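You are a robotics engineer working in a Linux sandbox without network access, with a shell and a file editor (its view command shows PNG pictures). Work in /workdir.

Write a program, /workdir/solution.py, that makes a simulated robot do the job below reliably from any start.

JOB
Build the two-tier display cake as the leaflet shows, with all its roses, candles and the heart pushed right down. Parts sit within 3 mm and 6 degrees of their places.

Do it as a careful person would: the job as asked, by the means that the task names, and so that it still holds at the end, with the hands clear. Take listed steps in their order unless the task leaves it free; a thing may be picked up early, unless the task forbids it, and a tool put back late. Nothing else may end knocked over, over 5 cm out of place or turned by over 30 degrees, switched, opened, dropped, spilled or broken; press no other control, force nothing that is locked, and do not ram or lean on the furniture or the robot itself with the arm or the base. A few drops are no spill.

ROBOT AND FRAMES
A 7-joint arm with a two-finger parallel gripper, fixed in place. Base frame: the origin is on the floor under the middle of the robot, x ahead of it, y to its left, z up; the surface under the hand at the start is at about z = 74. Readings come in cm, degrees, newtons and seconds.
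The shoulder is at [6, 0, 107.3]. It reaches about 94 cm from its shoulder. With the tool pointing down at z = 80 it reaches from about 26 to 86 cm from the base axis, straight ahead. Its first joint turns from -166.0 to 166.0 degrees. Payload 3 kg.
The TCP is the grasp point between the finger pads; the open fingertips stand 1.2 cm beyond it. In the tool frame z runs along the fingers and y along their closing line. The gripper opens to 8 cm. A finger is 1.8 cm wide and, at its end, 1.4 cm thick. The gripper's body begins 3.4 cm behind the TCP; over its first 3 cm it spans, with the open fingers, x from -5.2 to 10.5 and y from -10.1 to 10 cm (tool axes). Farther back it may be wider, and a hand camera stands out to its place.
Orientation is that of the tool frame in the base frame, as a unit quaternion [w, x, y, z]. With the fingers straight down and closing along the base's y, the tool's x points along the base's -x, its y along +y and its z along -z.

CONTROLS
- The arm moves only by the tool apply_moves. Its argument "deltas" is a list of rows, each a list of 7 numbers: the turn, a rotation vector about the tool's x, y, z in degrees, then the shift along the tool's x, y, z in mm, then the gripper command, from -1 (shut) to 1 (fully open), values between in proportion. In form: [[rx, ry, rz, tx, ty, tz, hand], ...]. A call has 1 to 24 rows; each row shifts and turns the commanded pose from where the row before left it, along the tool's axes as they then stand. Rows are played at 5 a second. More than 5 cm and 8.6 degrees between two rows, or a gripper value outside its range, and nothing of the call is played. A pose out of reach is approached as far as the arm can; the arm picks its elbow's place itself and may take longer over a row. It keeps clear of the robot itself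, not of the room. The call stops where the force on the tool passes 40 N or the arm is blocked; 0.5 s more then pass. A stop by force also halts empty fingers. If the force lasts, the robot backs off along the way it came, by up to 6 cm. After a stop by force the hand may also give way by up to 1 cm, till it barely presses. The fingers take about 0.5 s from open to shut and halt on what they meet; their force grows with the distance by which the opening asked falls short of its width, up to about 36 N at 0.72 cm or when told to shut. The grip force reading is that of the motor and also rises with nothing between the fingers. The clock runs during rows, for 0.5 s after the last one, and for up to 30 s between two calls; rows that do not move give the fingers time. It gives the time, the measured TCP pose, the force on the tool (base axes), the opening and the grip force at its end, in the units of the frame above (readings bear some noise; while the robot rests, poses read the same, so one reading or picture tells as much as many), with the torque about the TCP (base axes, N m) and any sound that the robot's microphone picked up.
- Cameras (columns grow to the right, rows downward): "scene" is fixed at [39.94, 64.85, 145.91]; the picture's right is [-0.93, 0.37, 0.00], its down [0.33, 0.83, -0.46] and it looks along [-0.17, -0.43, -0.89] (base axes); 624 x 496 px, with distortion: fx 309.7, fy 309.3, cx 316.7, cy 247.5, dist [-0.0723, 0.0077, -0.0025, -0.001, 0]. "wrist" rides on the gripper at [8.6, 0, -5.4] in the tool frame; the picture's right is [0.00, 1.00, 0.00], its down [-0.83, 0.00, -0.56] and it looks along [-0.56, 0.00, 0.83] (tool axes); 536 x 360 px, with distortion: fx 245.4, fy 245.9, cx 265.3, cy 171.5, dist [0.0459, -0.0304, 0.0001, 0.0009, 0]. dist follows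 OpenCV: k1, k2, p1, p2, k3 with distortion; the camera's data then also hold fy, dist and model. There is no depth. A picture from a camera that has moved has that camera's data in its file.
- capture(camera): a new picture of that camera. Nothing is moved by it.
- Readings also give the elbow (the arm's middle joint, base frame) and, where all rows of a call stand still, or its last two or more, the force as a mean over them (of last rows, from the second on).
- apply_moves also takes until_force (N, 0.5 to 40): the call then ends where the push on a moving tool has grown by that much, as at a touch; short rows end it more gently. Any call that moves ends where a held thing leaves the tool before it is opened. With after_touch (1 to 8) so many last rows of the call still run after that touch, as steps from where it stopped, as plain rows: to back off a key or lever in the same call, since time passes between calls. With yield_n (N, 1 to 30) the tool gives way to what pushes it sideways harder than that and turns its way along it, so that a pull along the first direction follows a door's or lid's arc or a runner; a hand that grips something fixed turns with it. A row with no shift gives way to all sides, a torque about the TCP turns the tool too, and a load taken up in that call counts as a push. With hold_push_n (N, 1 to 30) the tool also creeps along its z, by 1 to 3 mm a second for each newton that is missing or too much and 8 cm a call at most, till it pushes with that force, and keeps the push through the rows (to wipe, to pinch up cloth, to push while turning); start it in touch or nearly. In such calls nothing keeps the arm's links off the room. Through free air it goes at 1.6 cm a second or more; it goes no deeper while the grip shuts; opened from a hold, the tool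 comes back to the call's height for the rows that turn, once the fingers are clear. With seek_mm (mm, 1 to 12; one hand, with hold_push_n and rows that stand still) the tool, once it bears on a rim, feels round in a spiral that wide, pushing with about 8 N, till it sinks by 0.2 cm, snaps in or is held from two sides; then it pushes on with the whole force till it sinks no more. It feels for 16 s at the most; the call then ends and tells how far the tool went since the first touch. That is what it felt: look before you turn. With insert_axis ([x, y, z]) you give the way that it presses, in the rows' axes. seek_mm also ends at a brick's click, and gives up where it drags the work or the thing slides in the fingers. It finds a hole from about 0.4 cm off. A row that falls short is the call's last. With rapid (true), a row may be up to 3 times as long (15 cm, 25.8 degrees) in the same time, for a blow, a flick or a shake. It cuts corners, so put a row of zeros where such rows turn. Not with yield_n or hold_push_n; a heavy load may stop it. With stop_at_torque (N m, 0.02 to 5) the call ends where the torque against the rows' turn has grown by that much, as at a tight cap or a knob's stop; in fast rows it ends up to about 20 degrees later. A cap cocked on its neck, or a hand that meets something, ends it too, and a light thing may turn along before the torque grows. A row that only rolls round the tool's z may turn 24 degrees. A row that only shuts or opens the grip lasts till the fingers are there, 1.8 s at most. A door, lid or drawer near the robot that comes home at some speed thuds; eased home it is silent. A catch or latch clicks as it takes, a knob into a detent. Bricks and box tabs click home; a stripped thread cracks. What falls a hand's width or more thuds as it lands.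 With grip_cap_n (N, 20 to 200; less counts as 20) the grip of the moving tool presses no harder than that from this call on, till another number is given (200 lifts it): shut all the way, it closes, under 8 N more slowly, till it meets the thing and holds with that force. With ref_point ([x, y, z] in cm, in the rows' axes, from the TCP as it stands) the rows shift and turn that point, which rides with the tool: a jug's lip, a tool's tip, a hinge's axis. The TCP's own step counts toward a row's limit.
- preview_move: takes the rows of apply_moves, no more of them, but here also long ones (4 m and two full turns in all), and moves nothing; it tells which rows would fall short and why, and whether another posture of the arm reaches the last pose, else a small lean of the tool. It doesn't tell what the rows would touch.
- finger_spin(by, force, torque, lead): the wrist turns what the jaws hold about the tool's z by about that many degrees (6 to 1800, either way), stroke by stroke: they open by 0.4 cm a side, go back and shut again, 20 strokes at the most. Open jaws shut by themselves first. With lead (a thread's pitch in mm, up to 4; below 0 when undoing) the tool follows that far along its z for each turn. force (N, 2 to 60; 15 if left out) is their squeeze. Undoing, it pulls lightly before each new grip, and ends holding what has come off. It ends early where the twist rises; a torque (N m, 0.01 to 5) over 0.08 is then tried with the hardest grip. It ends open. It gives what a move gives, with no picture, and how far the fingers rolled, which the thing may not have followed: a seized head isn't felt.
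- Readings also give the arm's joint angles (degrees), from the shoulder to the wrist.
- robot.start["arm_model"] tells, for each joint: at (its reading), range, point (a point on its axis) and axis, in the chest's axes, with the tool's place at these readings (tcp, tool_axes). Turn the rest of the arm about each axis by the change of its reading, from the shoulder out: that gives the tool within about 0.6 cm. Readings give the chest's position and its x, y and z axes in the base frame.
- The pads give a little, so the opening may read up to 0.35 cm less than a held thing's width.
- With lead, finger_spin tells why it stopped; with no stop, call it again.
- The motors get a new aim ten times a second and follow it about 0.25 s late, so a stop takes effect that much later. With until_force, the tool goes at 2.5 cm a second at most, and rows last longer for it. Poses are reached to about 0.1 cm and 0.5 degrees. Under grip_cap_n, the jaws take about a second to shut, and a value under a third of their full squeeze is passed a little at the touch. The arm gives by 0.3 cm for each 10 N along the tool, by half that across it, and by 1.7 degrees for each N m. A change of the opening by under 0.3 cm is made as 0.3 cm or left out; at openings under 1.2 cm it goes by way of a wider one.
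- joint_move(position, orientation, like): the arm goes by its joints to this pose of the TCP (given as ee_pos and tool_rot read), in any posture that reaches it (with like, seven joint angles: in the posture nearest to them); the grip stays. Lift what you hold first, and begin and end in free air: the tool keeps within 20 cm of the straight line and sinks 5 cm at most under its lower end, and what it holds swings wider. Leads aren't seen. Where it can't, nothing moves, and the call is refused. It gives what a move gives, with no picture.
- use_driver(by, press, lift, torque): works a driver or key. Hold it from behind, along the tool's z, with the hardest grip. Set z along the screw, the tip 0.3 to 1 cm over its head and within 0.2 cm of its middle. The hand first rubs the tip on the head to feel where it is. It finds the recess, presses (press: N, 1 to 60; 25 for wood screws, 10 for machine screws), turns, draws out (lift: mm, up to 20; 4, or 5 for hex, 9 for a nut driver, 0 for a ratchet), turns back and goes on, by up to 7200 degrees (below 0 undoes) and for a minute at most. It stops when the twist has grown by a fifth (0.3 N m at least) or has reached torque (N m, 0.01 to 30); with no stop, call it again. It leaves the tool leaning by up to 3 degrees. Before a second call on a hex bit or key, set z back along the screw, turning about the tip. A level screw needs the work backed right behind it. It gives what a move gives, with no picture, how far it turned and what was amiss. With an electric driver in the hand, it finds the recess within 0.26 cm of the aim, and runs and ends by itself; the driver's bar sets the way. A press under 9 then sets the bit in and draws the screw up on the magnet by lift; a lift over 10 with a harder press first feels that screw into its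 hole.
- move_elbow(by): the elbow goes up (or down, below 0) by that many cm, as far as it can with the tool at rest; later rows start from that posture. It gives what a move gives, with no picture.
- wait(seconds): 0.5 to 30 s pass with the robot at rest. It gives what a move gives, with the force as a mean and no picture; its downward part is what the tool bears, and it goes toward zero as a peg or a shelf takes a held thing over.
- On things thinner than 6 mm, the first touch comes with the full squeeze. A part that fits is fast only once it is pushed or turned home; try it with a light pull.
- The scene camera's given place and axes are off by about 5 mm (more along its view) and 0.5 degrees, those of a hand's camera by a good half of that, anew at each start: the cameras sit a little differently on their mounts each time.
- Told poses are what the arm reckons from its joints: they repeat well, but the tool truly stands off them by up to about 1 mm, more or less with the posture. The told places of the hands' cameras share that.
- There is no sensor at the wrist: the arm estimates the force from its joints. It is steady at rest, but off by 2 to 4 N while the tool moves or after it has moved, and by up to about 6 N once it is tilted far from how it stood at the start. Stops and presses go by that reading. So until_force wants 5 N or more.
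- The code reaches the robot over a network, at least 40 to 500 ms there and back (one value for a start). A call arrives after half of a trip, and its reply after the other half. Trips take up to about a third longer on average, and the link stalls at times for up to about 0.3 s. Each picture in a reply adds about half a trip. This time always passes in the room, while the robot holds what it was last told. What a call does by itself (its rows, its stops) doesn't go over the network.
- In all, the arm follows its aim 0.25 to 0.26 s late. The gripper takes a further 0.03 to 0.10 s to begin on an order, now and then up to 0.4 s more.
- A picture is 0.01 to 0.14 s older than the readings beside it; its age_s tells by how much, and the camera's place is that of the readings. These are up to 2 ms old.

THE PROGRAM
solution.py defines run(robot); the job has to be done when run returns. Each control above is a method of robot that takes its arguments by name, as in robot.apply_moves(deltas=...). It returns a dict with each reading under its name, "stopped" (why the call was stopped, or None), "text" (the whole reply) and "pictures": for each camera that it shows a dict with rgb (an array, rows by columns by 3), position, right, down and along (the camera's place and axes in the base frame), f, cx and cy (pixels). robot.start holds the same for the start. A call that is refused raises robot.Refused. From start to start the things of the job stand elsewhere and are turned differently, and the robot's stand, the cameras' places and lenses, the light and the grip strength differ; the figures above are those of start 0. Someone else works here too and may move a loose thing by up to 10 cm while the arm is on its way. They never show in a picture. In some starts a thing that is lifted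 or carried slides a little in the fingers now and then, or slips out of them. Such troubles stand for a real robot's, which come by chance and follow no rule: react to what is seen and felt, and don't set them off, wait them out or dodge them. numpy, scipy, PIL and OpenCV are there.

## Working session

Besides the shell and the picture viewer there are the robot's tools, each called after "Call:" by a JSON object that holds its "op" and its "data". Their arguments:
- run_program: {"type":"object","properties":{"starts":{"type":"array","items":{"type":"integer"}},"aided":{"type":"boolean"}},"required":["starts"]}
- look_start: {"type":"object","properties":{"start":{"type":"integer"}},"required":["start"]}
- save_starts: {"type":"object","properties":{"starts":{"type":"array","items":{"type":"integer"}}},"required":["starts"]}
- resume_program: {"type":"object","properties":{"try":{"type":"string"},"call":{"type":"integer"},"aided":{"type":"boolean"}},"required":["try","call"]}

Start 0 reads:
clock: 0.0
ee_pos: [40.06, 26.3, 111.51]
tool_rot: [0.0, 0.001, 1.0, 0.0]
wrist_force: [0.0, 0.0, 0.0]
wrist_torque: [0.0, 0.0, 0.0]
gripper_width: 8.0
grip_force: 0.0
joint angles: [37.2, -22.2, 0.4, 135.3, 0.2, 67.0, 37.6]
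elbow: [2.52, -2.59, 139.69]
chest position: [-0.02, 0.0, 107.31]
chest axes: [[1.0, 0.0, 0.0], [0.0, 1.0, 0.0], [0.0, 0.0, 1.0]]
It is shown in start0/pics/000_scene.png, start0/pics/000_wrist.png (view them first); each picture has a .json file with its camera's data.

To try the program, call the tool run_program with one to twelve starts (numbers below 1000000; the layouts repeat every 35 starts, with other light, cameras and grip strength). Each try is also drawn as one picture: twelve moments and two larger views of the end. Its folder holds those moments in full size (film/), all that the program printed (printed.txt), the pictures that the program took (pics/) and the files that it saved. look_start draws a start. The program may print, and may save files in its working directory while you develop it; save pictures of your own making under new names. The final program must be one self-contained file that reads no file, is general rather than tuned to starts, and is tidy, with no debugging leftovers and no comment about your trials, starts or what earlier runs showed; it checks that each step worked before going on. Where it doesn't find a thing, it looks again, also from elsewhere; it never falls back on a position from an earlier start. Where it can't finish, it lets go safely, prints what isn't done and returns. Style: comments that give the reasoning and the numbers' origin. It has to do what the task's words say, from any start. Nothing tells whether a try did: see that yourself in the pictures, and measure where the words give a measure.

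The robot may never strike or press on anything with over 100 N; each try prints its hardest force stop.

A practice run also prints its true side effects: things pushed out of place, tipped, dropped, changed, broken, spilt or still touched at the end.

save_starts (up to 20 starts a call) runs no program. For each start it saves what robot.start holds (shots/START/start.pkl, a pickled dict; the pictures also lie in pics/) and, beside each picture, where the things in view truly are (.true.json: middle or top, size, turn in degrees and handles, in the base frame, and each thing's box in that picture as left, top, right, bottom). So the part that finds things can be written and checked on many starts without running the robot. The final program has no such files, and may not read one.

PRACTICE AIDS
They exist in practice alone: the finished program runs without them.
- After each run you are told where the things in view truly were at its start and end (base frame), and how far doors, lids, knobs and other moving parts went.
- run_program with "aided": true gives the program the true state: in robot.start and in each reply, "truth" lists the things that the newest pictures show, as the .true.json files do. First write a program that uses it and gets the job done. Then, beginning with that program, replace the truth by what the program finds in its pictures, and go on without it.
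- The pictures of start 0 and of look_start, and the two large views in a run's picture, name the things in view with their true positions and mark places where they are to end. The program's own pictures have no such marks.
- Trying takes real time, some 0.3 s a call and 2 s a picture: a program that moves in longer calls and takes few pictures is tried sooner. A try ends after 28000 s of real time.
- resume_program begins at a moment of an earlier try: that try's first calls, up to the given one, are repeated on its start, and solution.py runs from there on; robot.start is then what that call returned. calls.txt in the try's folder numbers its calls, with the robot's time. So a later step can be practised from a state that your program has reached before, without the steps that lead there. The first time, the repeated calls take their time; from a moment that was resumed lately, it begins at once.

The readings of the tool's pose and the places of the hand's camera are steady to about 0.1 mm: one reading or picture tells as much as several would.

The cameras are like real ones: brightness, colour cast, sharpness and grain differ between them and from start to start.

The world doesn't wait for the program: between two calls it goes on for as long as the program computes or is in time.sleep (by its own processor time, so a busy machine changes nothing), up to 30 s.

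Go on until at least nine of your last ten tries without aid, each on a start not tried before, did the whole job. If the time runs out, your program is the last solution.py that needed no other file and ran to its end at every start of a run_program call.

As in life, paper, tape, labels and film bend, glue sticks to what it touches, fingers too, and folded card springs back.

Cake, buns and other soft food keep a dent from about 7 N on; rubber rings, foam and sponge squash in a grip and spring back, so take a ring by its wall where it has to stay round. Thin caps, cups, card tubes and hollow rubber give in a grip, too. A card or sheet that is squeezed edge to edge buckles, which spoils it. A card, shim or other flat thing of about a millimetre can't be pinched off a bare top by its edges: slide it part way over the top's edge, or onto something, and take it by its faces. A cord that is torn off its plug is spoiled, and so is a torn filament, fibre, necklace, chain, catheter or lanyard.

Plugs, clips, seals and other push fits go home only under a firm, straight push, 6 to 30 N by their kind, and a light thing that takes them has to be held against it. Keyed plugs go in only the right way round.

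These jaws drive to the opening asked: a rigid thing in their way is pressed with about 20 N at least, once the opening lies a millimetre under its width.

```bash
cd /workdir; ls -laR . | head -50; cat start0/pics/*.json; nproc; python3 -V
```

```text
.:
total 16
drwxr-xr-x  4 agent agent 4096 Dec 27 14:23 .
drwxr-xr-x 22 root  root  4096 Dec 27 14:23 ..
drwxr-xr-x  2 agent agent 4096 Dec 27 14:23 pics
drwxr-xr-x  3 agent agent 4096 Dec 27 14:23 start0

./pics:
total 8
drwxr-xr-x 2 agent agent 4096 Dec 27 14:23 .
drwxr-xr-x 4 agent agent 4096 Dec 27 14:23 ..

./start0:
total 12
drwxr-xr-x 3 agent agent 4096 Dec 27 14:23 .
drwxr-xr-x 4 agent agent 4096 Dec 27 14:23 ..
drwxr-xr-x 2 agent agent 4096 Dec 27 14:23 pics

./start0/pics:
total 696
drwxr-xr-x 2 agent agent   4096 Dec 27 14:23 .
drwxr-xr-x 3 agent agent   4096 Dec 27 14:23 ..
-rw-r--r-- 1 agent agent    274 Jan  1  1970 000_scene.json
-rw-r--r-- 1 agent agent 445003 Jan  1  1970 000_scene.png
-rw-r--r-- 1 agent agent    272 Jan  1  1970 000_wrist.json
-rw-r--r-- 1 agent agent 249600 Jan  1  1970 000_wrist.png
{"position": [39.94, 64.85, 145.91], "right": [-0.9296, 0.3685, 0.0], "down": [0.3276, 0.8264, -0.458], "along": [-0.1688, -0.4258, -0.8889], "f": 309.7, "cx": 316.7, "cy": 247.5, "fy": 309.3, "dist": [-0.0723, 0.0077, -0.0025, -0.001, 0], "model": "radial", "age_s": 0.015}{"position": [31.45, 26.32, 116.9], "right": [0.0011, 1.0, -0.0002], "down": [0.8275, -0.0009, 0.5613], "along": [0.5613, -0.0008, -0.8275], "f": 245.4, "cx": 265.3, "cy": 171.5, "fy": 245.9, "dist": [0.0459, -0.0304, 0.0001, 0.0009, 0], "model": "radial", "age_s": 0.041}2
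Python 3.13.15
```

View /workdir/start0/pics/000_scene.png

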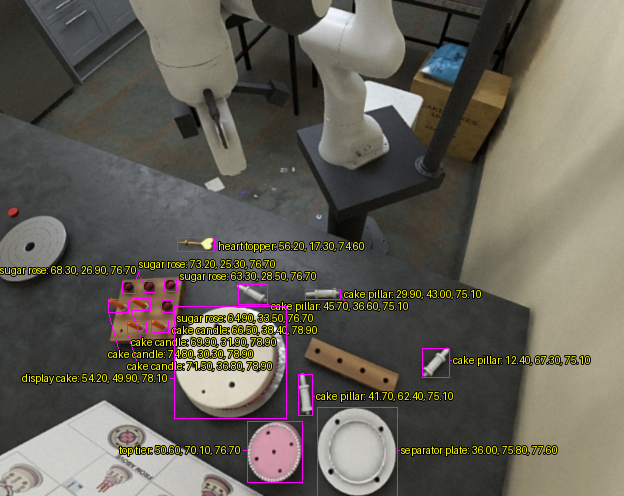

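View /workdir/start0/pics/000_wrist.png

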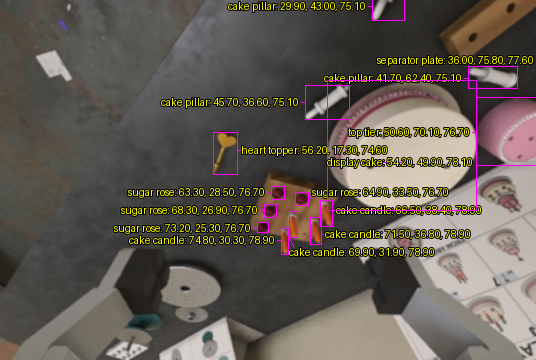

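Call:
{"op": "save_starts", "data": {"starts": [0,1,2,3,4,5,6,7,8,9,10,11,12,13,14,15,16,17,18,19]}}

```text
shots/0: start.pkl, pics/000_scene.true.json, pics/000_wrist.true.json
shots/1: start.pkl, pics/000_scene.true.json, pics/000_wrist.true.json
shots/2: start.pkl, pics/000_scene.true.json, pics/000_wrist.true.json
shots/3: start.pkl, pics/000_scene.true.json, pics/000_wrist.true.json
shots/4: start.pkl, pics/000_scene.true.json, pics/000_wrist.true.json
shots/5: start.pkl, pics/000_scene.true.json, pics/000_wrist.true.json
shots/6: start.pkl, pics/000_scene.true.json, pics/000_wrist.true.json
shots/7: start.pkl, pics/000_scene.true.json, pics/000_wrist.true.json
shots/8: start.pkl, pics/000_scene.true.json, pics/000_wrist.true.json
shots/9: start.pkl, pics/000_scene.true.json, pics/000_wrist.true.json
shots/10: start.pkl, pics/000_scene.true.json, pics/000_wrist.true.json
shots/11: start.pkl, pics/000_scene.true.json, pics/000_wrist.true.json
shots/12: start.pkl, pics/000_scene.true.json, pics/000_wrist.true.json
shots/13: start.pkl, pics/000_scene.true.json, pics/000_wrist.true.json
shots/14: start.pkl, pics/000_scene.true.json, pics/000_wrist.true.json
shots/15: start.pkl, pics/000_scene.true.json, pics/000_wrist.true.json
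shots/16: start.pkl, pics/000_scene.true.json, pics/000_wrist.true.json
shots/17: start.pkl, pics/000_scene.true.json, pics/000_wrist.true.json
shots/18: start.pkl, pics/000_scene.true.json, pics/000_wrist.true.json
shots/19: start.pkl, pics/000_scene.true.json, pics/000_wrist.true.json
```

Call:
{"op": "look_start", "data": {"start": 1}}

```text
clock: 0.0
ee_pos: [36.79, -7.09, 111.0]
tool_rot: [-0.001, 0.0, 1.0, 0.0]
wrist_force: [0.0, 0.0, 0.0]
wrist_torque: [0.0, 0.0, 0.0]
gripper_width: 8.01
grip_force: 0.0
joint angles: [2.1, -45.6, -12.5, 152.1, -9.4, 73.1, -4.0]
elbow: [-10.92, -2.41, 135.2]
chest position: [-0.0, 0.01, 107.31]
chest axes: [[1.0, 0.0004, 0.0], [-0.0004, 1.0, 0.0], [0.0, 0.0, 1.0]]
pictures: runs/002_start1/pics/000_scene.png, runs/002_start1/pics/000_wrist.png
```

```bash
cd /workdir; ls -R shots/0; cat shots/0/pics/000_scene.true.json; echo; cat shots/0/pics/000_wrist.true.json; python3 -c "
import pickle
d=pickle.load(open('shots/0/start.pkl','rb'))
for k,v in d.items():
    if k=='pictures':
        for c,p in v.items(): print(c,{a:(b if a!='rgb' else b.shape) for a,b in p.items()})
    else: print(k,':',v)
"
```

```text
shots/0:
pics
start.pkl

shots/0/pics:
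000_scene.json
000_scene.png
000_scene.true.json
000_wrist.json
000_wrist.png
000_wrist.true.json
{"time_s": 0.0, "things": [{"name": "cake pillar", "centre": [29.9, 43.0, 75.1], "size": [2.2, 2.2, 8.3], "yaw": -109.0, "tilt": 90, "foot_top_z": [74.0, 76.2], "box": [305, 289, 340, 299]}, {"name": "sugar rose", "centre": [63.3, 28.5, 76.7], "size": [2.6, 2.6, 4.2], "yaw": -18.0, "tilt": 0, "foot_top_z": [74.6, 78.8], "box": [164, 279, 176, 291]}, {"name": "cake pillar", "centre": [41.7, 62.4, 75.1], "size": [2.2, 2.2, 8.3], "yaw": -12.0, "tilt": 90, "foot_top_z": [73.6, 76.6], "box": [298, 374, 312, 415]}, {"name": "sugar rose", "centre": [68.3, 26.9, 76.7], "size": [2.6, 2.6, 4.2], "yaw": -18.0, "tilt": 0, "foot_top_z": [74.6, 78.8], "box": [143, 281, 155, 292]}, {"name": "cake pillar", "centre": [45.7, 36.6, 75.1], "size": [2.2, 2.2, 8.3], "yaw": -140.0, "tilt": 90, "foot_top_z": [74.0, 76.2], "box": [238, 284, 267, 304]}, {"name": "sugar rose", "centre": [73.2, 25.3, 76.7], "size": [2.6, 2.6, 4.2], "yaw": -18.0, "tilt": 0, "foot_top_z": [74.6, 78.8], "box": [122, 281, 135, 293]}, {"name": "cake pillar", "centre": [12.4, 67.3, 75.1], "size": [2.2, 2.2, 8.3], "yaw": 110.0, "tilt": 90, "foot_top_z": [74.0, 76.2], "box": [422, 348, 449, 377]}, {"name": "sugar rose", "centre": [64.9, 33.5, 76.7], "size": [2.6, 2.6, 4.2], "yaw": -18.0, "tilt": 0, "foot_top_z": [74.6, 78.8], "box": [161, 300, 173, 312]}, {"name": "separator plate", "centre": [36.0, 75.8, 77.6], "size": [15.0, 15.0, 1.2], "yaw": -31.0, "tilt": 0, "foot_top_z": [77.0, 78.2], "box": [317, 407, 397, 496]}, {"name": "top tier", "centre": [50.6, 70.1, 76.7], "size": [10.0, 10.0, 5.5], "yaw": -45.0, "tilt": 0, "foot_top_z": [74.0, 79.5], "box": [247, 421, 302, 482]}, {"name": "heart topper", "centre": [56.2, 17.3, 74.6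], "size": [3.5, 1.4, 9.5], "yaw": -114.0, "tilt": 93, "foot_top_z": [73.7, 75.5], "box": [177, 237, 214, 251]}, {"name": "cake candle", "centre": [69.9, 31.9, 78.9], "size": [1.5, 1.5, 8.7], "yaw": -18.0, "tilt": 0, "foot_top_z": [74.6, 83.3], "box": [131, 298, 150, 310]}, {"name": "cake candle", "centre": [74.8, 30.3, 78.9], "size": [1.5, 1.5, 8.7], "yaw": -18.0, "tilt": 0, "foot_top_z": [74.6, 83.3], "box": [108, 299, 128, 312]}, {"name": "cake candle", "centre": [66.5, 38.4, 78.9], "size": [1.5, 1.5, 8.7], "yaw": -18.0, "tilt": 0, "foot_top_z": [74.6, 83.3], "box": [151, 319, 168, 332]}, {"name": "cake candle", "centre": [71.5, 36.8, 78.9], "size": [1.5, 1.5, 8.7], "yaw": -18.0, "tilt": 0, "foot_top_z": [74.6, 83.3], "box": [127, 321, 146, 333]}, {"name": "display cake", "centre": [54.2, 49.9, 78.1], "size": [23.6, 23.6, 8.2], "yaw": -45.0, "tilt": 0, "foot_top_z": [74.0, 82.2], "box": [174, 306, 286, 418]}]}
{"time_s": 0.0, "things": [{"name": "cake pillar", "centre": [29.9, 43.0, 75.1], "size": [2.2, 2.2, 8.3], "yaw": -109.0, "tilt": 90, "foot_top_z": [74.0, 76.2], "box": [372, -26, 404, 20]}, {"name": "sugar rose", "centre": [63.3, 28.5, 76.7], "size": [2.6, 2.6, 4.2], "yaw": -18.0, "tilt": 0, "foot_top_z": [74.6, 78.8], "box": [271, 186, 284, 199]}, {"name": "cake pillar", "centre": [41.7, 62.4, 75.1], "size": [2.2, 2.2, 8.3], "yaw": -12.0, "tilt": 90, "foot_top_z": [73.6, 76.6], "box": [468, 66, 517, 88]}, {"name": "sugar rose", "centre": [68.3, 26.9, 76.7], "size": [2.6, 2.6, 4.2], "yaw": -18.0, "tilt": 0, "foot_top_z": [74.6, 78.8], "box": [264, 204, 276, 217]}, {"name": "cake pillar", "centre": [45.7, 36.6, 75.1], "size": [2.2, 2.2, 8.3], "yaw": -140.0, "tilt": 90, "foot_top_z": [74.0, 76.2], "box": [305, 85, 349, 119]}, {"name": "sugar rose", "centre": [73.2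, 25.3, 76.7], "size": [2.6, 2.6, 4.2], "yaw": -18.0, "tilt": 0, "foot_top_z": [74.6, 78.8], "box": [257, 222, 268, 232]}, {"name": "cake pillar", "centre": [12.4, 67.3, 75.1], "size": [2.2, 2.2, 8.3], "yaw": 110.0, "tilt": 90, "foot_top_z": [74.0, 76.2]}, {"name": "sugar rose", "centre": [64.9, 33.5, 76.7], "size": [2.6, 2.6, 4.2], "yaw": -18.0, "tilt": 0, "foot_top_z": [74.6, 78.8], "box": [295, 192, 308, 205]}, {"name": "separator plate", "centre": [36.0, 75.8, 77.6], "size": [15.0, 15.0, 1.2], "yaw": -31.0, "tilt": 0, "foot_top_z": [77.0, 78.2], "box": [550, 49, 557, 84]}, {"name": "top tier", "centre": [50.6, 70.1, 76.7], "size": [10.0, 10.0, 5.5], "yaw": -45.0, "tilt": 0, "foot_top_z": [74.0, 79.5], "box": [476, 97, 558, 165]}, {"name": "heart topper", "centre": [56.2, 17.3, 74.6], "size": [3.5, 1.4, 9.5], "yaw": -114.0, "tilt": 93, "foot_top_z": [73.7, 75.5], "box": [213, 132, 237, 174]}, {"name": "cake candle", "centre": [69.9, 31.9, 78.9], "size": [1.5, 1.5, 8.7], "yaw": -18.0, "tilt": 0, "foot_top_z": [74.6, 83.3], "box": [289, 211, 297, 237]}, {"name": "cake candle", "centre": [74.8, 30.3, 78.9], "size": [1.5, 1.5, 8.7], "yaw": -18.0, "tilt": 0, "foot_top_z": [74.6, 83.3], "box": [281, 228, 288, 254]}, {"name": "cake candle", "centre": [66.5, 38.4, 78.9], "size": [1.5, 1.5, 8.7], "yaw": -18.0, "tilt": 0, "foot_top_z": [74.6, 83.3], "box": [320, 200, 332, 226]}, {"name": "cake candle", "centre": [71.5, 36.8, 78.9], "size": [1.5, 1.5, 8.7], "yaw": -18.0, "tilt": 0, "foot_top_z": [74.6, 83.3], "box": [310, 217, 321, 244]}, {"name": "display cake", "centre": [54.2, 49.9, 78.1], "size": [23.6, 23.6, 8.2], "yaw": -45.0, "tilt": 0, "foot_top_z": [74.0, 82.2], "box": [327, 80, 476, 210]}]}stopped : None
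text : clock: 0.0
ee_pos: [40.06, 26.3, 111.51]
tool_rot: [0.0, 0.001, 1.0, 0.0]
wrist_force: [0.0, 0.0, 0.0]
wrist_torque: [0.0, 0.0, 0.0]
gripper_width: 8.0
grip_force: 0.0
joint angles: [37.2, -22.2, 0.4, 135.3, 0.2, 67.0, 37.6]
elbow: [2.52, -2.59, 139.69]
chest position: [-0.02, 0.0, 107.31]
chest axes: [[1.0, 0.0, 0.0], [0.0, 1.0, 0.0], [0.0, 0.0, 1.0]]
clock : 0.0
ee_pos : [40.06, 26.3, 111.51]
tool_rot : [0.0, 0.001, 1.0, 0.0]
wrist_force : [0.0, 0.0, 0.0]
wrist_torque : [0.0, 0.0, 0.0]
gripper_width : 8.0
grip_force : 0.0
joint angles : [37.2, -22.2, 0.4, 135.3, 0.2, 67.0, 37.6]
elbow : [2.52, -2.59, 139.69]
chest position : [-0.02, 0.0, 107.31]
chest axes : [[1.0, 0.0, 0.0], [0.0, 1.0, 0.0], [0.0, 0.0, 1.0]]
scene {'position': array([ 39.94,  64.85, 145.91]), 'right': array([-0.9296,  0.3685,  0.    ]), 'down': array([ 0.3276,  0.8264, -0.458 ]), 'along': array([-0.1688, -0.4258, -0.8889]), 'f': 309.7, 'cx': 316.7, 'cy': 247.5, 'fy': 309.3, 'dist': array([-0.0723,  0.0077, -0.0025, -0.001 ,  0.    ]), 'model': 'radial', 'age_s': 0.015, 'rgb': (496, 624, 3)}
wrist {'position': array([ 31.45,  26.32, 116.9 ]), 'right': array([ 1.1e-03,  1.0e+00, -2.0e-04]), 'down': array([ 0.8275, -0.0009,  0.5613]), 'along': array([ 5.613e-01, -8.000e-04, -8.275e-01]), 'f': 245.4, 'cx': 265.3, 'cy': 171.5, 'fy': 245.9, 'dist': array([ 0.0459, -0.0304,  0.0001,  0.0009,  0.    ]), 'model': 'radial', 'age_s': 0.041, 'rgb': (360, 536, 3)}
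arm_model : {'at': [37.2, -22.24, 0.43, 135.33, 0.19, 66.95, 37.62], 'range': [[-164.0, 164.0], [-99.0, 99.0], [-164.0, 164.0], [6.0, 174.0], [-164.0, 164.0], [-33.0, 179.0], [-209.0, 119.0]], 'point': [[6.0, 0.0, 0.0], [6.0, 0.0, 0.0], [-3.53, -7.23, 29.25], [2.52, -2.56, 32.37], [33.08, 20.95, 24.9], [33.08, 20.95, 24.9], [40.05, 26.3, 14.2]], 'axis': [[0.0, 0.0, 1.0], [-0.6047, 0.7965, 0.0], [-0.3014, -0.2288, 0.9256], [-0.6102, 0.7923, -0.0028], [0.7295, 0.5604, -0.3921], [-0.6091, 0.7931, 0.0002], [-0.0007, -0.0002, -1.0]], 'slides': [False, False, False, False, False, False, False], 'tcp': [40.05, 26.3, 4.2], 'tool_axes': [[-1.0, 0.0017, 0.0007], [0.0017, 1.0, -0.0003], [-0.0007, -0.0002, -1.0]]}
```

Call:
{"op": "save_starts", "data": {"starts": [20,21,22,23,24,25,26,27,28,29,30,31,32,33,34]}}

```text
shots/20: start.pkl, pics/000_scene.true.json, pics/000_wrist.true.json
shots/21: start.pkl, pics/000_scene.true.json, pics/000_wrist.true.json
shots/22: start.pkl, pics/000_scene.true.json, pics/000_wrist.true.json
shots/23: start.pkl, pics/000_scene.true.json, pics/000_wrist.true.json
shots/24: start.pkl, pics/000_scene.true.json, pics/000_wrist.true.json
shots/25: start.pkl, pics/000_scene.true.json, pics/000_wrist.true.json
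shots/26: start.pkl, pics/000_scene.true.json, pics/000_wrist.true.json
shots/27: start.pkl, pics/000_scene.true.json, pics/000_wrist.true.json
shots/28: start.pkl, pics/000_scene.true.json, pics/000_wrist.true.json
shots/29: start.pkl, pics/000_scene.true.json, pics/000_wrist.true.json
shots/30: start.pkl, pics/000_scene.true.json, pics/000_wrist.true.json
shots/31: start.pkl, pics/000_scene.true.json, pics/000_wrist.true.json
shots/32: start.pkl, pics/000_scene.true.json, pics/000_wrist.true.json
shots/33: start.pkl, pics/000_scene.true.json, pics/000_wrist.true.json
shots/34: start.pkl, pics/000_scene.true.json, pics/000_wrist.true.json
```

View /workdir/runs/002_start1/pics/000_scene.png

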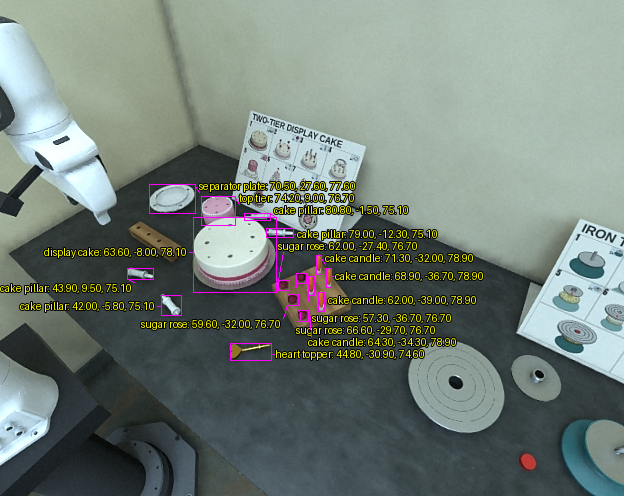

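```bash
cd /workdir; mkdir -p tmp; cat > tmp/mont.py <<'E'
import cv2,numpy as np,sys
for cam in ['scene','wrist']:
  for g in range(0,35,9):
    ims=[]
    for s in range(g,g+9):
        im=cv2.imread(f'shots/{min(s,34)}/pics/000_{cam}.png'); 
        im=cv2.resize(im,(624,496) if cam=='scene' else (536,360))
        cv2.putText(im,str(s),(5,25),0,0.9,(0,255,255),2); ims.append(im)
    cv2.imwrite(f'tmp/m_{cam}_{g}.png',np.vstack([np.hstack(ims[i:i+3]) for i in (0,3,6)]))
E
python3 tmp/mont.py; python3 - <<'E'
import pickle,json,numpy as np
for s in range(35):
    d=pickle.load(open(f'/workdir/shots/{s}/start.pkl','rb'))
    p=d['pictures']['scene'];w=d['pictures']['wrist']
    print(s,d['ee_pos'],p['position'],p['along'],p['f'],p['rgb'].shape,w['f'],w['rgb'].shape)
E
```

```text
0 [40.06, 26.3, 111.51] [ 39.94  64.85 145.91] [-0.1688 -0.4258 -0.8889] 309.7 (496, 624, 3) 245.4 (360, 536, 3)
1 [36.79, -7.09, 111.0] [ 22.21 -64.86 145.98] [ 0.5799  0.4019 -0.7087] 337.6 (496, 624, 3) 245.4 (360, 536, 3)
2 [40.93, -11.23, 111.35] [  5.13 -49.73 146.04] [ 0.383   0.766  -0.5163] 303.7 (496, 624, 3) 245.4 (360, 536, 3)
3 [40.03, 9.13, 110.38] [ 21.98  64.8  145.93] [-0.0702 -0.5523 -0.8307] 265.7 (496, 624, 3) 245.4 (360, 536, 3)
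4 [36.59, -31.86, 106.63] [ 40.15 -49.93 145.91] [ 0.4321  0.1963 -0.8802] 279.9 (496, 624, 3) 245.4 (360, 536, 3)
5 [37.82, -30.37, 108.8] [  5.17 -49.68 131.28] [ 0.4047  0.763  -0.5041] 292.9 (496, 624, 3) 245.4 (360, 536, 3)
6 [19.24, 33.52, 108.07] [ 39.92  64.87 145.91] [-0.2018 -0.3711 -0.9064] 305.7 (496, 624, 3) 245.4 (360, 536, 3)
7 [48.39, 23.69, 111.46] [ 22.15  49.96 145.91] [ 0.4105 -0.101  -0.9063] 317.2 (496, 624, 3) 245.4 (360, 536, 3)
8 [23.71, 40.04, 102.57] [ 22.06  64.94 145.89] [ 0.153  -0.176  -0.9724] 289.8 (496, 624, 3) 245.4 (360, 536, 3)
9 [45.83, 23.42, 111.62] [ 22.15 -64.77 146.  ] [ 0.4217  0.6417 -0.6407] 310.3 (496, 624, 3) 245.4 (360, 536, 3)
10 [41.17, 5.3, 105.22] [  5.2  -49.77 130.03] [ 0.5445  0.6315 -0.5521] 331.7 (496, 624, 3) 245.4 (360, 536, 3)
11 [50.82, 22.23, 104.18] [  5.2   49.94 145.93] [ 0.5436 -0.156  -0.8248] 295.3 (496, 624, 3) 245.4 (360, 536, 3)
12 [9.81, 45.83, 110.58] [ 39.93  64.91 147.15] [-0.1897 -0.2451 -0.9508] 289.3 (496, 624, 3) 245.4 (360, 536, 3)
13 [46.74, 13.01, 105.01] [  5.11 -64.79 145.96] [ 0.3174  0.5937 -0.7395] 299.1 (496, 624, 3) 245.4 (360, 536, 3)
14 [11.86, 36.1, 102.57] [ 40.04  64.81 145.93] [ 0.1132 -0.5374 -0.8357] 255.5 (496, 624, 3) 245.4 (360, 536, 3)
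15 [36.91, 8.72, 107.49] [ 39.94  64.84 145.92] [-0.1702 -0.4306 -0.8864] 292.8 (496, 624, 3) 245.4 (360, 536, 3)
16 [43.65, 21.11, 107.98] [ 39.88  64.88 145.92] [-0.3384 -0.338  -0.8782] 327.3 (496, 624, 3) 245.4 (360, 536, 3)
17 [1.82, 41.67, 103.37] [ 22.02  49.97 145.88] [ 0.046  -0.0843 -0.9954] 331.2 (496, 624, 3) 245.4 (360, 536, 3)
18 [41.47, -13.55, 109.28] [ 22.18 -49.78 130.02] [ 0.5041  0.6275 -0.5934] 338.5 (496, 624, 3) 245.4 (360, 536, 3)
19 [41.36, -28.29, 102.48] [  5.29 -49.93 131.29] [ 0.8126  0.1819 -0.5538] 282.8 (496, 624, 3) 245.4 (360, 536, 3)
20 [44.1, -20.3, 111.55] [  5.14 -49.86 145.94] [ 0.4025  0.3915 -0.8275] 294.1 (496, 624, 3) 245.4 (360, 536, 3)
21 [37.3, 36.94, 107.69] [ 22.14 -49.78 145.98] [ 0.3977  0.6043 -0.6904] 344.3 (496, 624, 3) 245.4 (360, 536, 3)
22 [42.94, -16.97, 107.93] [ 40.11  49.82 145.94] [ 0.2861 -0.508  -0.8124] 306.0 (496, 624, 3) 245.4 (360, 536, 3)
23 [37.77, 32.91, 108.33] [  5.06 -64.73 146.  ] [ 0.1724  0.7399 -0.6503] 343.7 (496, 624, 3) 245.4 (360, 536, 3)
24 [41.64, -6.35, 102.95] [  5.15 -64.74 146.04] [ 0.4022  0.7452 -0.5319] 328.3 (496, 624, 3) 245.4 (360, 536, 3)
25 [35.95, -13.97, 102.26] [ 40.14 -64.78 129.98] [ 0.391   0.599  -0.6988] 316.1 (496, 624, 3) 245.4 (360, 536, 3)
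26 [10.37, 39.34, 108.91] [ 39.94  64.85 145.91] [-0.1712 -0.4149 -0.8936] 312.8 (496, 624, 3) 245.4 (360, 536, 3)
27 [43.44, 21.55, 108.61] [ 40.12  49.94 145.9 ] [ 0.3455 -0.168  -0.9233] 291.1 (496, 624, 3) 245.4 (360, 536, 3)
28 [43.15, 33.0, 109.02] [ 22.17 -64.8  145.99] [ 0.4956  0.5598 -0.6641] 362.9 (496, 624, 3) 245.4 (360, 536, 3)
29 [46.85, -18.86, 110.09] [  5.15 -64.78 131.26] [ 0.4341  0.6242 -0.6495] 294.1 (496, 624, 3) 245.4 (360, 536, 3)
30 [44.39, -19.56, 101.68] [  5.27 -64.81 130.09] [ 0.7627  0.5107 -0.397 ] 330.6 (496, 624, 3) 245.4 (360, 536, 3)
31 [38.9, 13.16, 108.63] [ 39.94 -49.68 129.78] [-0.1064  0.5796 -0.8079] 255.5 (496, 624, 3) 245.4 (360, 536, 3)
32 [33.86, -21.71, 106.83] [ 22.15  49.77 146.  ] [ 0.4087 -0.6464 -0.6444] 304.4 (496, 624, 3) 245.4 (360, 536, 3)
33 [11.78, -47.43, 111.16] [ 39.91 -64.88 145.91] [-0.2556  0.3304 -0.9086] 337.7 (496, 624, 3) 245.4 (360, 536, 3)
34 [39.72, 7.95, 101.29] [  5.17  49.9  145.93] [ 0.4677 -0.2675 -0.8424] 334.6 (496, 624, 3) 245.4 (360, 536, 3)
```

View /workdir/tmp/m_scene_0.png

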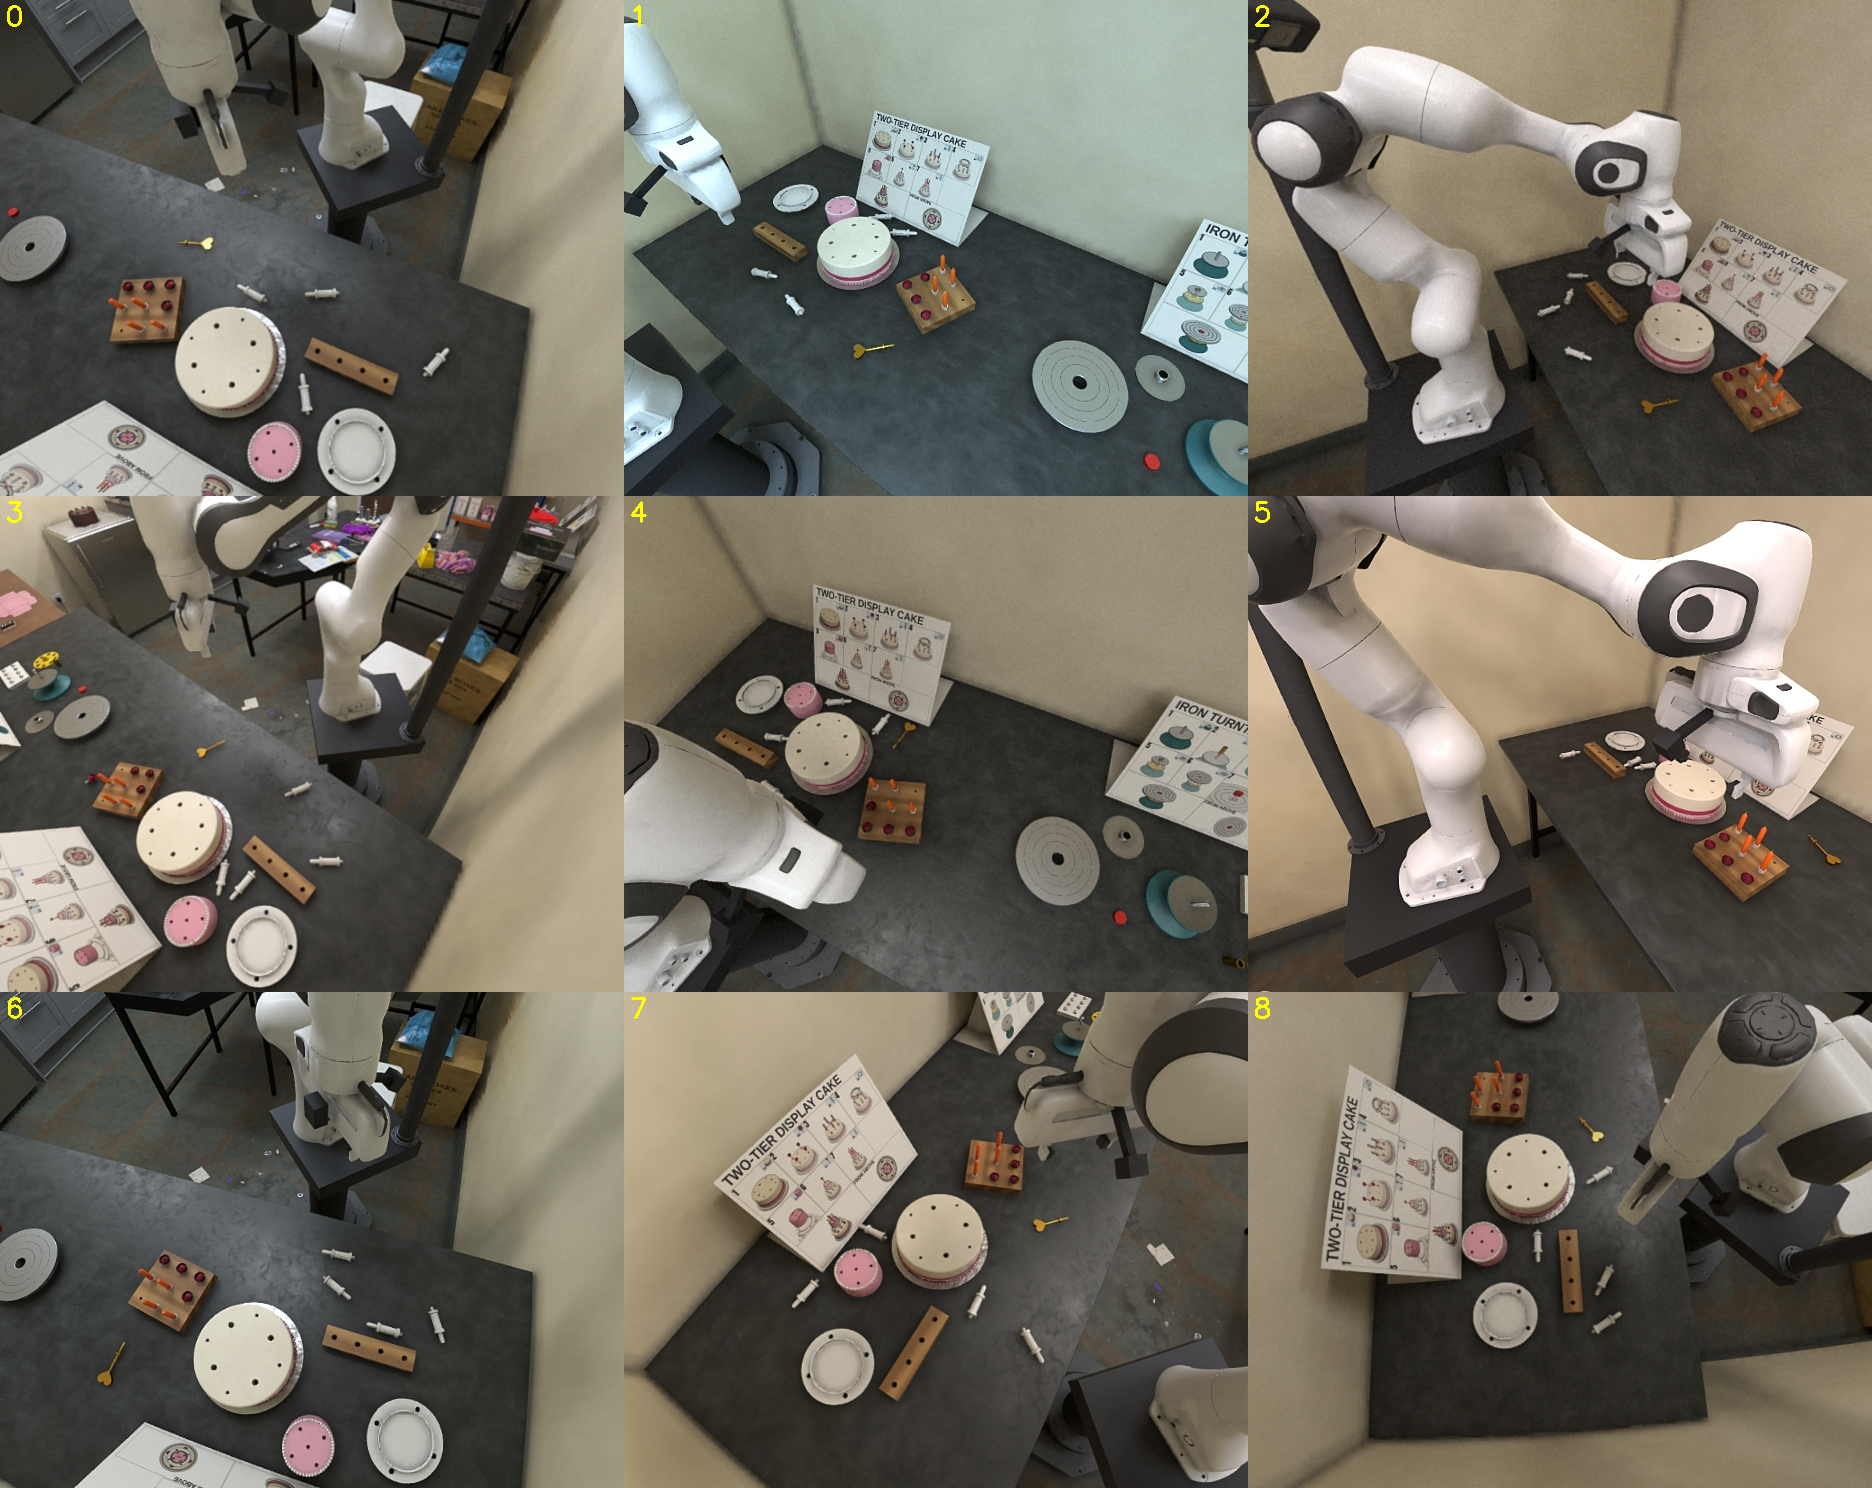

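```bash
cd /workdir; python3 - <<'E'
import pickle,json,numpy as np
for s in range(35):
    T={}
    for c in ['scene','wrist']:
        for t in json.load(open(f'shots/{s}/pics/000_{c}.true.json'))['things']:
            T[(t['name'],tuple(t['centre']))]=t
    out=[]
    for n in ['display cake','top tier','separator plate','heart topper','cake pillar']:
        for k,t in T.items():
            if k[0]==n: out.append(f"{n.split()[-1][:4]}({t['centre'][0]:.0f},{t['centre'][1]:.0f},{t['centre'][2]:.1f} y{t['yaw']:.0f} r{np.hypot(t['centre'][0]-6,t['centre'][1]):.0f})")
    r=[np.hypot(t['centre'][0]-6,t['centre'][1]) for k,t in T.items() if k[0] in('sugar rose','cake candle')]
    print(s,' '.join(out),'n',len(r),'r %.0f-%.0f'%(min(r),max(r)), set(k[0] for k in T)-{'display cake','top tier','separator plate','heart topper','cake pillar','sugar rose','cake candle'})
E
```

```text
0 cake(54,50,78.1 y-45 r69) tier(51,70,76.7 y-45 r83) plat(36,76,77.6 y-31 r82) topp(56,17,74.6 y-114 r53) pill(30,43,75.1 y-109 r49) pill(42,62,75.1 y-12 r72) pill(46,37,75.1 y-140 r54) pill(12,67,75.1 y110 r68) n 8 r 64-75 set()
1 cake(64,-8,78.1 y-90 r58) tier(74,9,76.7 y-90 r69) plat(70,28,77.6 y-57 r70) topp(45,-31,74.6 y-135 r50) pill(42,-6,75.1 y-10 r36) pill(44,10,75.1 y-160 r39) pill(81,-2,75.1 y40 r75) pill(79,-12,75.1 y-149 r74) n 8 r 62-73 set()
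2 cake(64,-8,78.1 y-90 r58) tier(75,9,76.7 y-90 r70) plat(70,25,77.6 y-46 r69) topp(46,-22,74.6 y-106 r46) pill(53,34,75.1 y-118 r58) pill(35,21,75.1 y-86 r36) pill(35,1,75.1 y-142 r29) pill(45,25,75.1 y-41 r46) n 8 r 65-76 set()
3 tier(51,63,76.7 y-45 r77) plat(35,69,77.6 y-57 r75) topp(50,14,74.6 y116 r46) pill(44,54,75.1 y-12 r66) pill(24,33,75.1 y-72 r37) pill(39,56,75.1 y-45 r65) pill(18,54,75.1 y-98 r55) n 8 r 65-85 set()
4 tier(70,10,76.7 y-90 r65) plat(66,25,77.6 y-87 r65) topp(73,-24,74.6 y83 r71) pill(43,1,75.1 y175 r37) pill(75,1,75.1 y-151 r69) pill(56,10,75.1 y-162 r52) pill(74,-16,75.1 y-96 r69) n 8 r 49-60 {'decoration block'}
5 tier(81,9,76.7 y-89 r76) plat(71,25,77.6 y-83 r70) topp(84,-40,74.6 y-22 r88) pill(49,29,75.1 y-95 r52) pill(69,10,75.1 y77 r64) pill(66,14,75.1 y98 r62) pill(90,19,75.1 y-70 r86) n 8 r 57-69 {'decoration block'}
6 tier(47,75,76.7 y-45 r85) plat(30,83,77.6 y-13 r86) topp(79,41,74.6 y132 r84) pill(10,68,75.1 y-17 r68) pill(21,63,75.1 y-135 r64) pill(26,49,75.1 y21 r53) pill(22,42,75.1 y-131 r45) n 8 r 58-69 set()
7 cake(54,43,78.1 y-45 r65) tier(51,63,76.7 y-45 r77) plat(31,70,77.6 y-38 r74) topp(53,13,74.6 y-179 r49) pill(49,76,75.1 y40 r88) pill(26,29,75.1 y102 r35) pill(38,38,75.1 y-130 r50) pill(61,58,75.1 y-41 r80) n 8 r 63-75 set()
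8 tier(47,66,76.7 y-45 r78) plat(31,75,77.6 y-33 r80) topp(50,23,74.6 y-100 r49) pill(37,58,75.1 y44 r66) pill(38,33,75.1 y-16 r46) pill(12,61,75.1 y163 r61) pill(19,54,75.1 y12 r55) n 8 r 71-82 {'pillar block'}
9 tier(70,14,76.7 y-91 r65) plat(63,30,77.6 y-80 r64) topp(71,-22,74.6 y166 r69) pill(40,24,75.1 y-170 r41) pill(32,5,75.1 y-113 r26) pill(42,9,75.1 y125 r37) pill(78,26,75.1 y174 r77) n 8 r 49-60 {'pillar block'}
10 tier(75,4,76.7 y-90 r69) plat(69,20,77.6 y-70 r66) topp(43,-25,74.6 y-56 r45) pill(44,-6,75.1 y-120 r39) pill(43,11,75.1 y-180 r39) pill(35,14,75.1 y117 r33) pill(61,5,75.1 y-18 r55) n 8 r 72-82 {'pillar block'}
11 tier(72,25,76.7 y-101 r71) plat(69,43,77.6 y-48 r76) topp(38,-5,74.6 y-89 r33) pill(45,25,75.1 y93 r47) pill(46,40,75.1 y64 r57) pill(41,1,75.1 y127 r35) pill(44,13,75.1 y-98 r40) n 8 r 60-71 {'pillar block'}
12 tier(51,63,76.7 y-45 r77) plat(42,75,77.6 y-38 r83) topp(88,28,74.6 y-110 r86) pill(27,47,75.1 y-154 r51) pill(35,39,75.1 y160 r48) pill(43,56,75.1 y61 r67) pill(14,48,75.1 y23 r49) n 8 r 56-68 {'pillar block'}
13 tier(75,4,76.7 y-90 r69) plat(69,19,77.6 y-80 r66) topp(77,-41,74.6 y-91 r82) pill(42,6,75.1 y-170 r36) pill(41,18,75.1 y-11 r39) pill(65,5,75.1 y-176 r59) pill(44,-18,75.1 y-65 r42) n 8 r 55-79 {'pillar block'}
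14 tier(47,66,76.7 y-45 r78) plat(37,80,77.6 y-56 r85) topp(79,30,74.6 y2 r79) pill(38,59,75.1 y73 r67) pill(18,44,75.1 y51 r46) pill(17,54,75.1 y-143 r55) pill(31,39,75.1 y-34 r46) n 8 r 52-64 {'pillar block'}
15 tier(39,76,76.7 y-33 r83) plat(22,82,77.6 y-42 r83) topp(66,50,74.6 y-178 r78) pill(6,71,75.1 y-21 r71) pill(8,49,75.1 y113 r49) pill(16,57,75.1 y91 r58) pill(56,64,75.1 y56 r81) n 8 r 51-62 {'decoration block'}
16 tier(38,73,76.7 y-46 r80) plat(24,85,77.6 y-22 r86) topp(64,48,74.6 y-83 r75) pill(3,64,75.1 y-3 r64) pill(27,74,75.1 y-6 r76) pill(50,68,75.1 y156 r81) pill(10,61,75.1 y-34 r61) n 8 r 51-62 {'decoration block'}
17 tier(46,67,76.7 y-44 r78) plat(36,78,77.6 y-42 r84) topp(71,39,74.6 y-127 r76) pill(40,61,75.1 y66 r70) pill(24,35,75.1 y-69 r39) pill(32,40,75.1 y24 r47) pill(36,60,75.1 y-122 r67) n 8 r 56-68 {'pillar block'}
18 cake(64,-3,78.1 y-90 r58) tier(75,14,76.7 y-90 r71) plat(70,33,77.6 y-86 r72) topp(65,-42,74.6 y55 r72) pill(63,16,75.1 y-85 r60) pill(47,-8,75.1 y-156 r42) pill(40,4,75.1 y-71 r34) pill(86,23,75.1 y-101 r84) n 8 r 54-66 set()
19 tier(75,10,76.7 y-91 r69) plat(69,26,77.6 y-75 r68) topp(45,-15,74.6 y-61 r41) pill(53,33,75.1 y0 r57) pill(45,6,75.1 y-54 r40) pill(43,-5,75.1 y152 r38) pill(44,21,75.1 y-153 r43) n 8 r 50-62 {'decoration block'}
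20 cake(64,-3,78.1 y-90 r58) tier(75,14,76.7 y-90 r71) plat(67,30,77.6 y-78 r68) topp(52,-40,74.6 y168 r61) pill(51,35,75.1 y-81 r57) pill(32,25,75.1 y-144 r36) pill(85,22,75.1 y-156 r82) pill(35,15,75.1 y50 r32) n 8 r 63-75 set()
21 tier(54,60,76.7 y-45 r77) plat(46,72,77.6 y-30 r83) topp(59,6,74.6 y95 r54) pill(20,41,75.1 y3 r43) pill(34,40,75.1 y58 r49) pill(16,54,75.1 y0 r55) pill(25,29,75.1 y31 r34) n 8 r 71-82 {'pillar block'}
22 cake(64,7,78.1 y-90 r58) tier(76,25,76.7 y-76 r74) plat(69,42,77.6 y-84 r75) topp(46,-19,74.6 y167 r45) pill(47,26,75.1 y156 r49) pill(44,32,75.1 y-103 r50) pill(44,42,75.1 y2 r57) pill(79,10,75.1 y-167 r74) n 8 r 62-73 set()
23 tier(75,24,76.7 y-90 r73) plat(70,40,77.6 y-66 r75) topp(78,-7,74.6 y-138 r72) pill(41,38,75.1 y-99 r51) pill(47,45,75.1 y133 r61) pill(79,9,75.4 y115 r73) pill(44,22,75.1 y54 r45) n 8 r 46-58 {'pillar block'}
24 tier(75,19,76.7 y-90 r72) plat(69,35,77.6 y-69 r72) topp(79,-6,74.6 y10 r74) pill(38,22,75.1 y12 r39) pill(60,18,75.1 y179 r57) pill(44,13,75.1 y96 r40) pill(46,36,75.1 y-153 r54) n 8 r 46-58 {'decoration block'}
25 cake(64,-3,78.1 y-90 r58) tier(75,14,76.7 y-86 r70) plat(71,31,77.6 y-93 r72) topp(72,-30,74.6 y120 r73) pill(38,30,75.1 y-55 r44) pill(47,32,75.1 y180 r52) pill(51,42,75.1 y-49 r62) pill(79,-5,75.1 y59 r74) n 8 r 56-67 set()
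26 tier(49,63,76.7 y-61 r76) plat(42,79,77.6 y-43 r87) topp(78,35,74.6 y177 r81) pill(28,45,75.1 y131 r50) pill(31,53,75.1 y45 r58) pill(22,58,75.1 y128 r60) pill(36,38,75.1 y-115 r48) n 8 r 59-70 {'pillar block'}
27 cake(58,39,78.1 y-45 r65) tier(55,61,76.7 y-45 r78) plat(39,65,77.6 y-44 r73) topp(80,5,74.6 y33 r74) pill(44,52,75.1 y-156 r64) pill(29,41,75.1 y-160 r47) pill(42,21,75.1 y-49 r42) pill(68,52,75.1 y-61 r80) n 8 r 56-67 set()
28 tier(70,14,76.7 y-90 r66) plat(61,30,77.6 y-66 r62) topp(64,-36,74.6 y139 r68) pill(35,20,75.1 y169 r36) pill(50,36,75.1 y-88 r56) pill(58,14,75.1 y-130 r54) pill(40,33,75.1 y131 r47) n 8 r 44-55 {'pillar block'}
29 tier(70,19,76.7 y-90 r67) plat(64,32,77.6 y-87 r67) topp(37,-25,74.6 y-102 r39) pill(41,30,75.1 y-98 r46) pill(39,20,75.1 y164 r39) pill(59,20,75.1 y10 r57) pill(53,20,75.1 y0 r51) n 8 r 53-64 {'decoration block'}
30 cake(64,-3,78.1 y-90 r58) tier(74,15,76.7 y-95 r70) plat(71,31,77.6 y-95 r72) topp(42,-31,74.6 y88 r47) pill(41,21,75.1 y155 r41) pill(44,12,75.1 y-74 r40) pill(42,38,75.1 y-127 r53) pill(45,1,75.1 y17 r39) n 8 r 62-73 set()
31 tier(75,14,76.7 y-90 r71) plat(70,33,77.6 y-68 r72) topp(56,-42,74.6 y-46 r65) pill(68,16,75.1 y-154 r64) pill(40,24,75.1 y-46 r42) pill(47,-5,75.1 y-136 r42) pill(43,9,75.1 y-159 r38) n 8 r 55-67 {'pillar block'}
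32 cake(59,2,78.1 y-90 r53) tier(69,20,76.7 y-88 r66) plat(74,34,77.6 y-87 r77) topp(38,-30,74.6 y-53 r44) pill(33,12,75.1 y-142 r29) pill(42,0,75.1 y136 r36) pill(58,37,75.1 y90 r64) pill(41,29,75.1 y-12 r46) n 8 r 58-69 set()
33 tier(70,-36,76.7 y-135 r74) plat(76,-18,77.6 y-112 r72) topp(40,-68,74.6 y-79 r76) pill(64,-0,75.1 y-61 r58) pill(37,-16,75.1 y-29 r35) pill(64,-27,75.1 y166 r64) pill(36,-29,75.1 y-110 r42) n 8 r 47-58 {'decoration block'}
34 tier(54,68,76.7 y-43 r83) plat(39,77,77.6 y-28 r84) topp(80,40,74.6 y90 r84) pill(33,34,75.1 y-170 r44) pill(38,40,75.1 y56 r52) pill(45,62,75.1 y-72 r73) pill(26,44,75.1 y26 r48) n 8 r 66-78 set()
```

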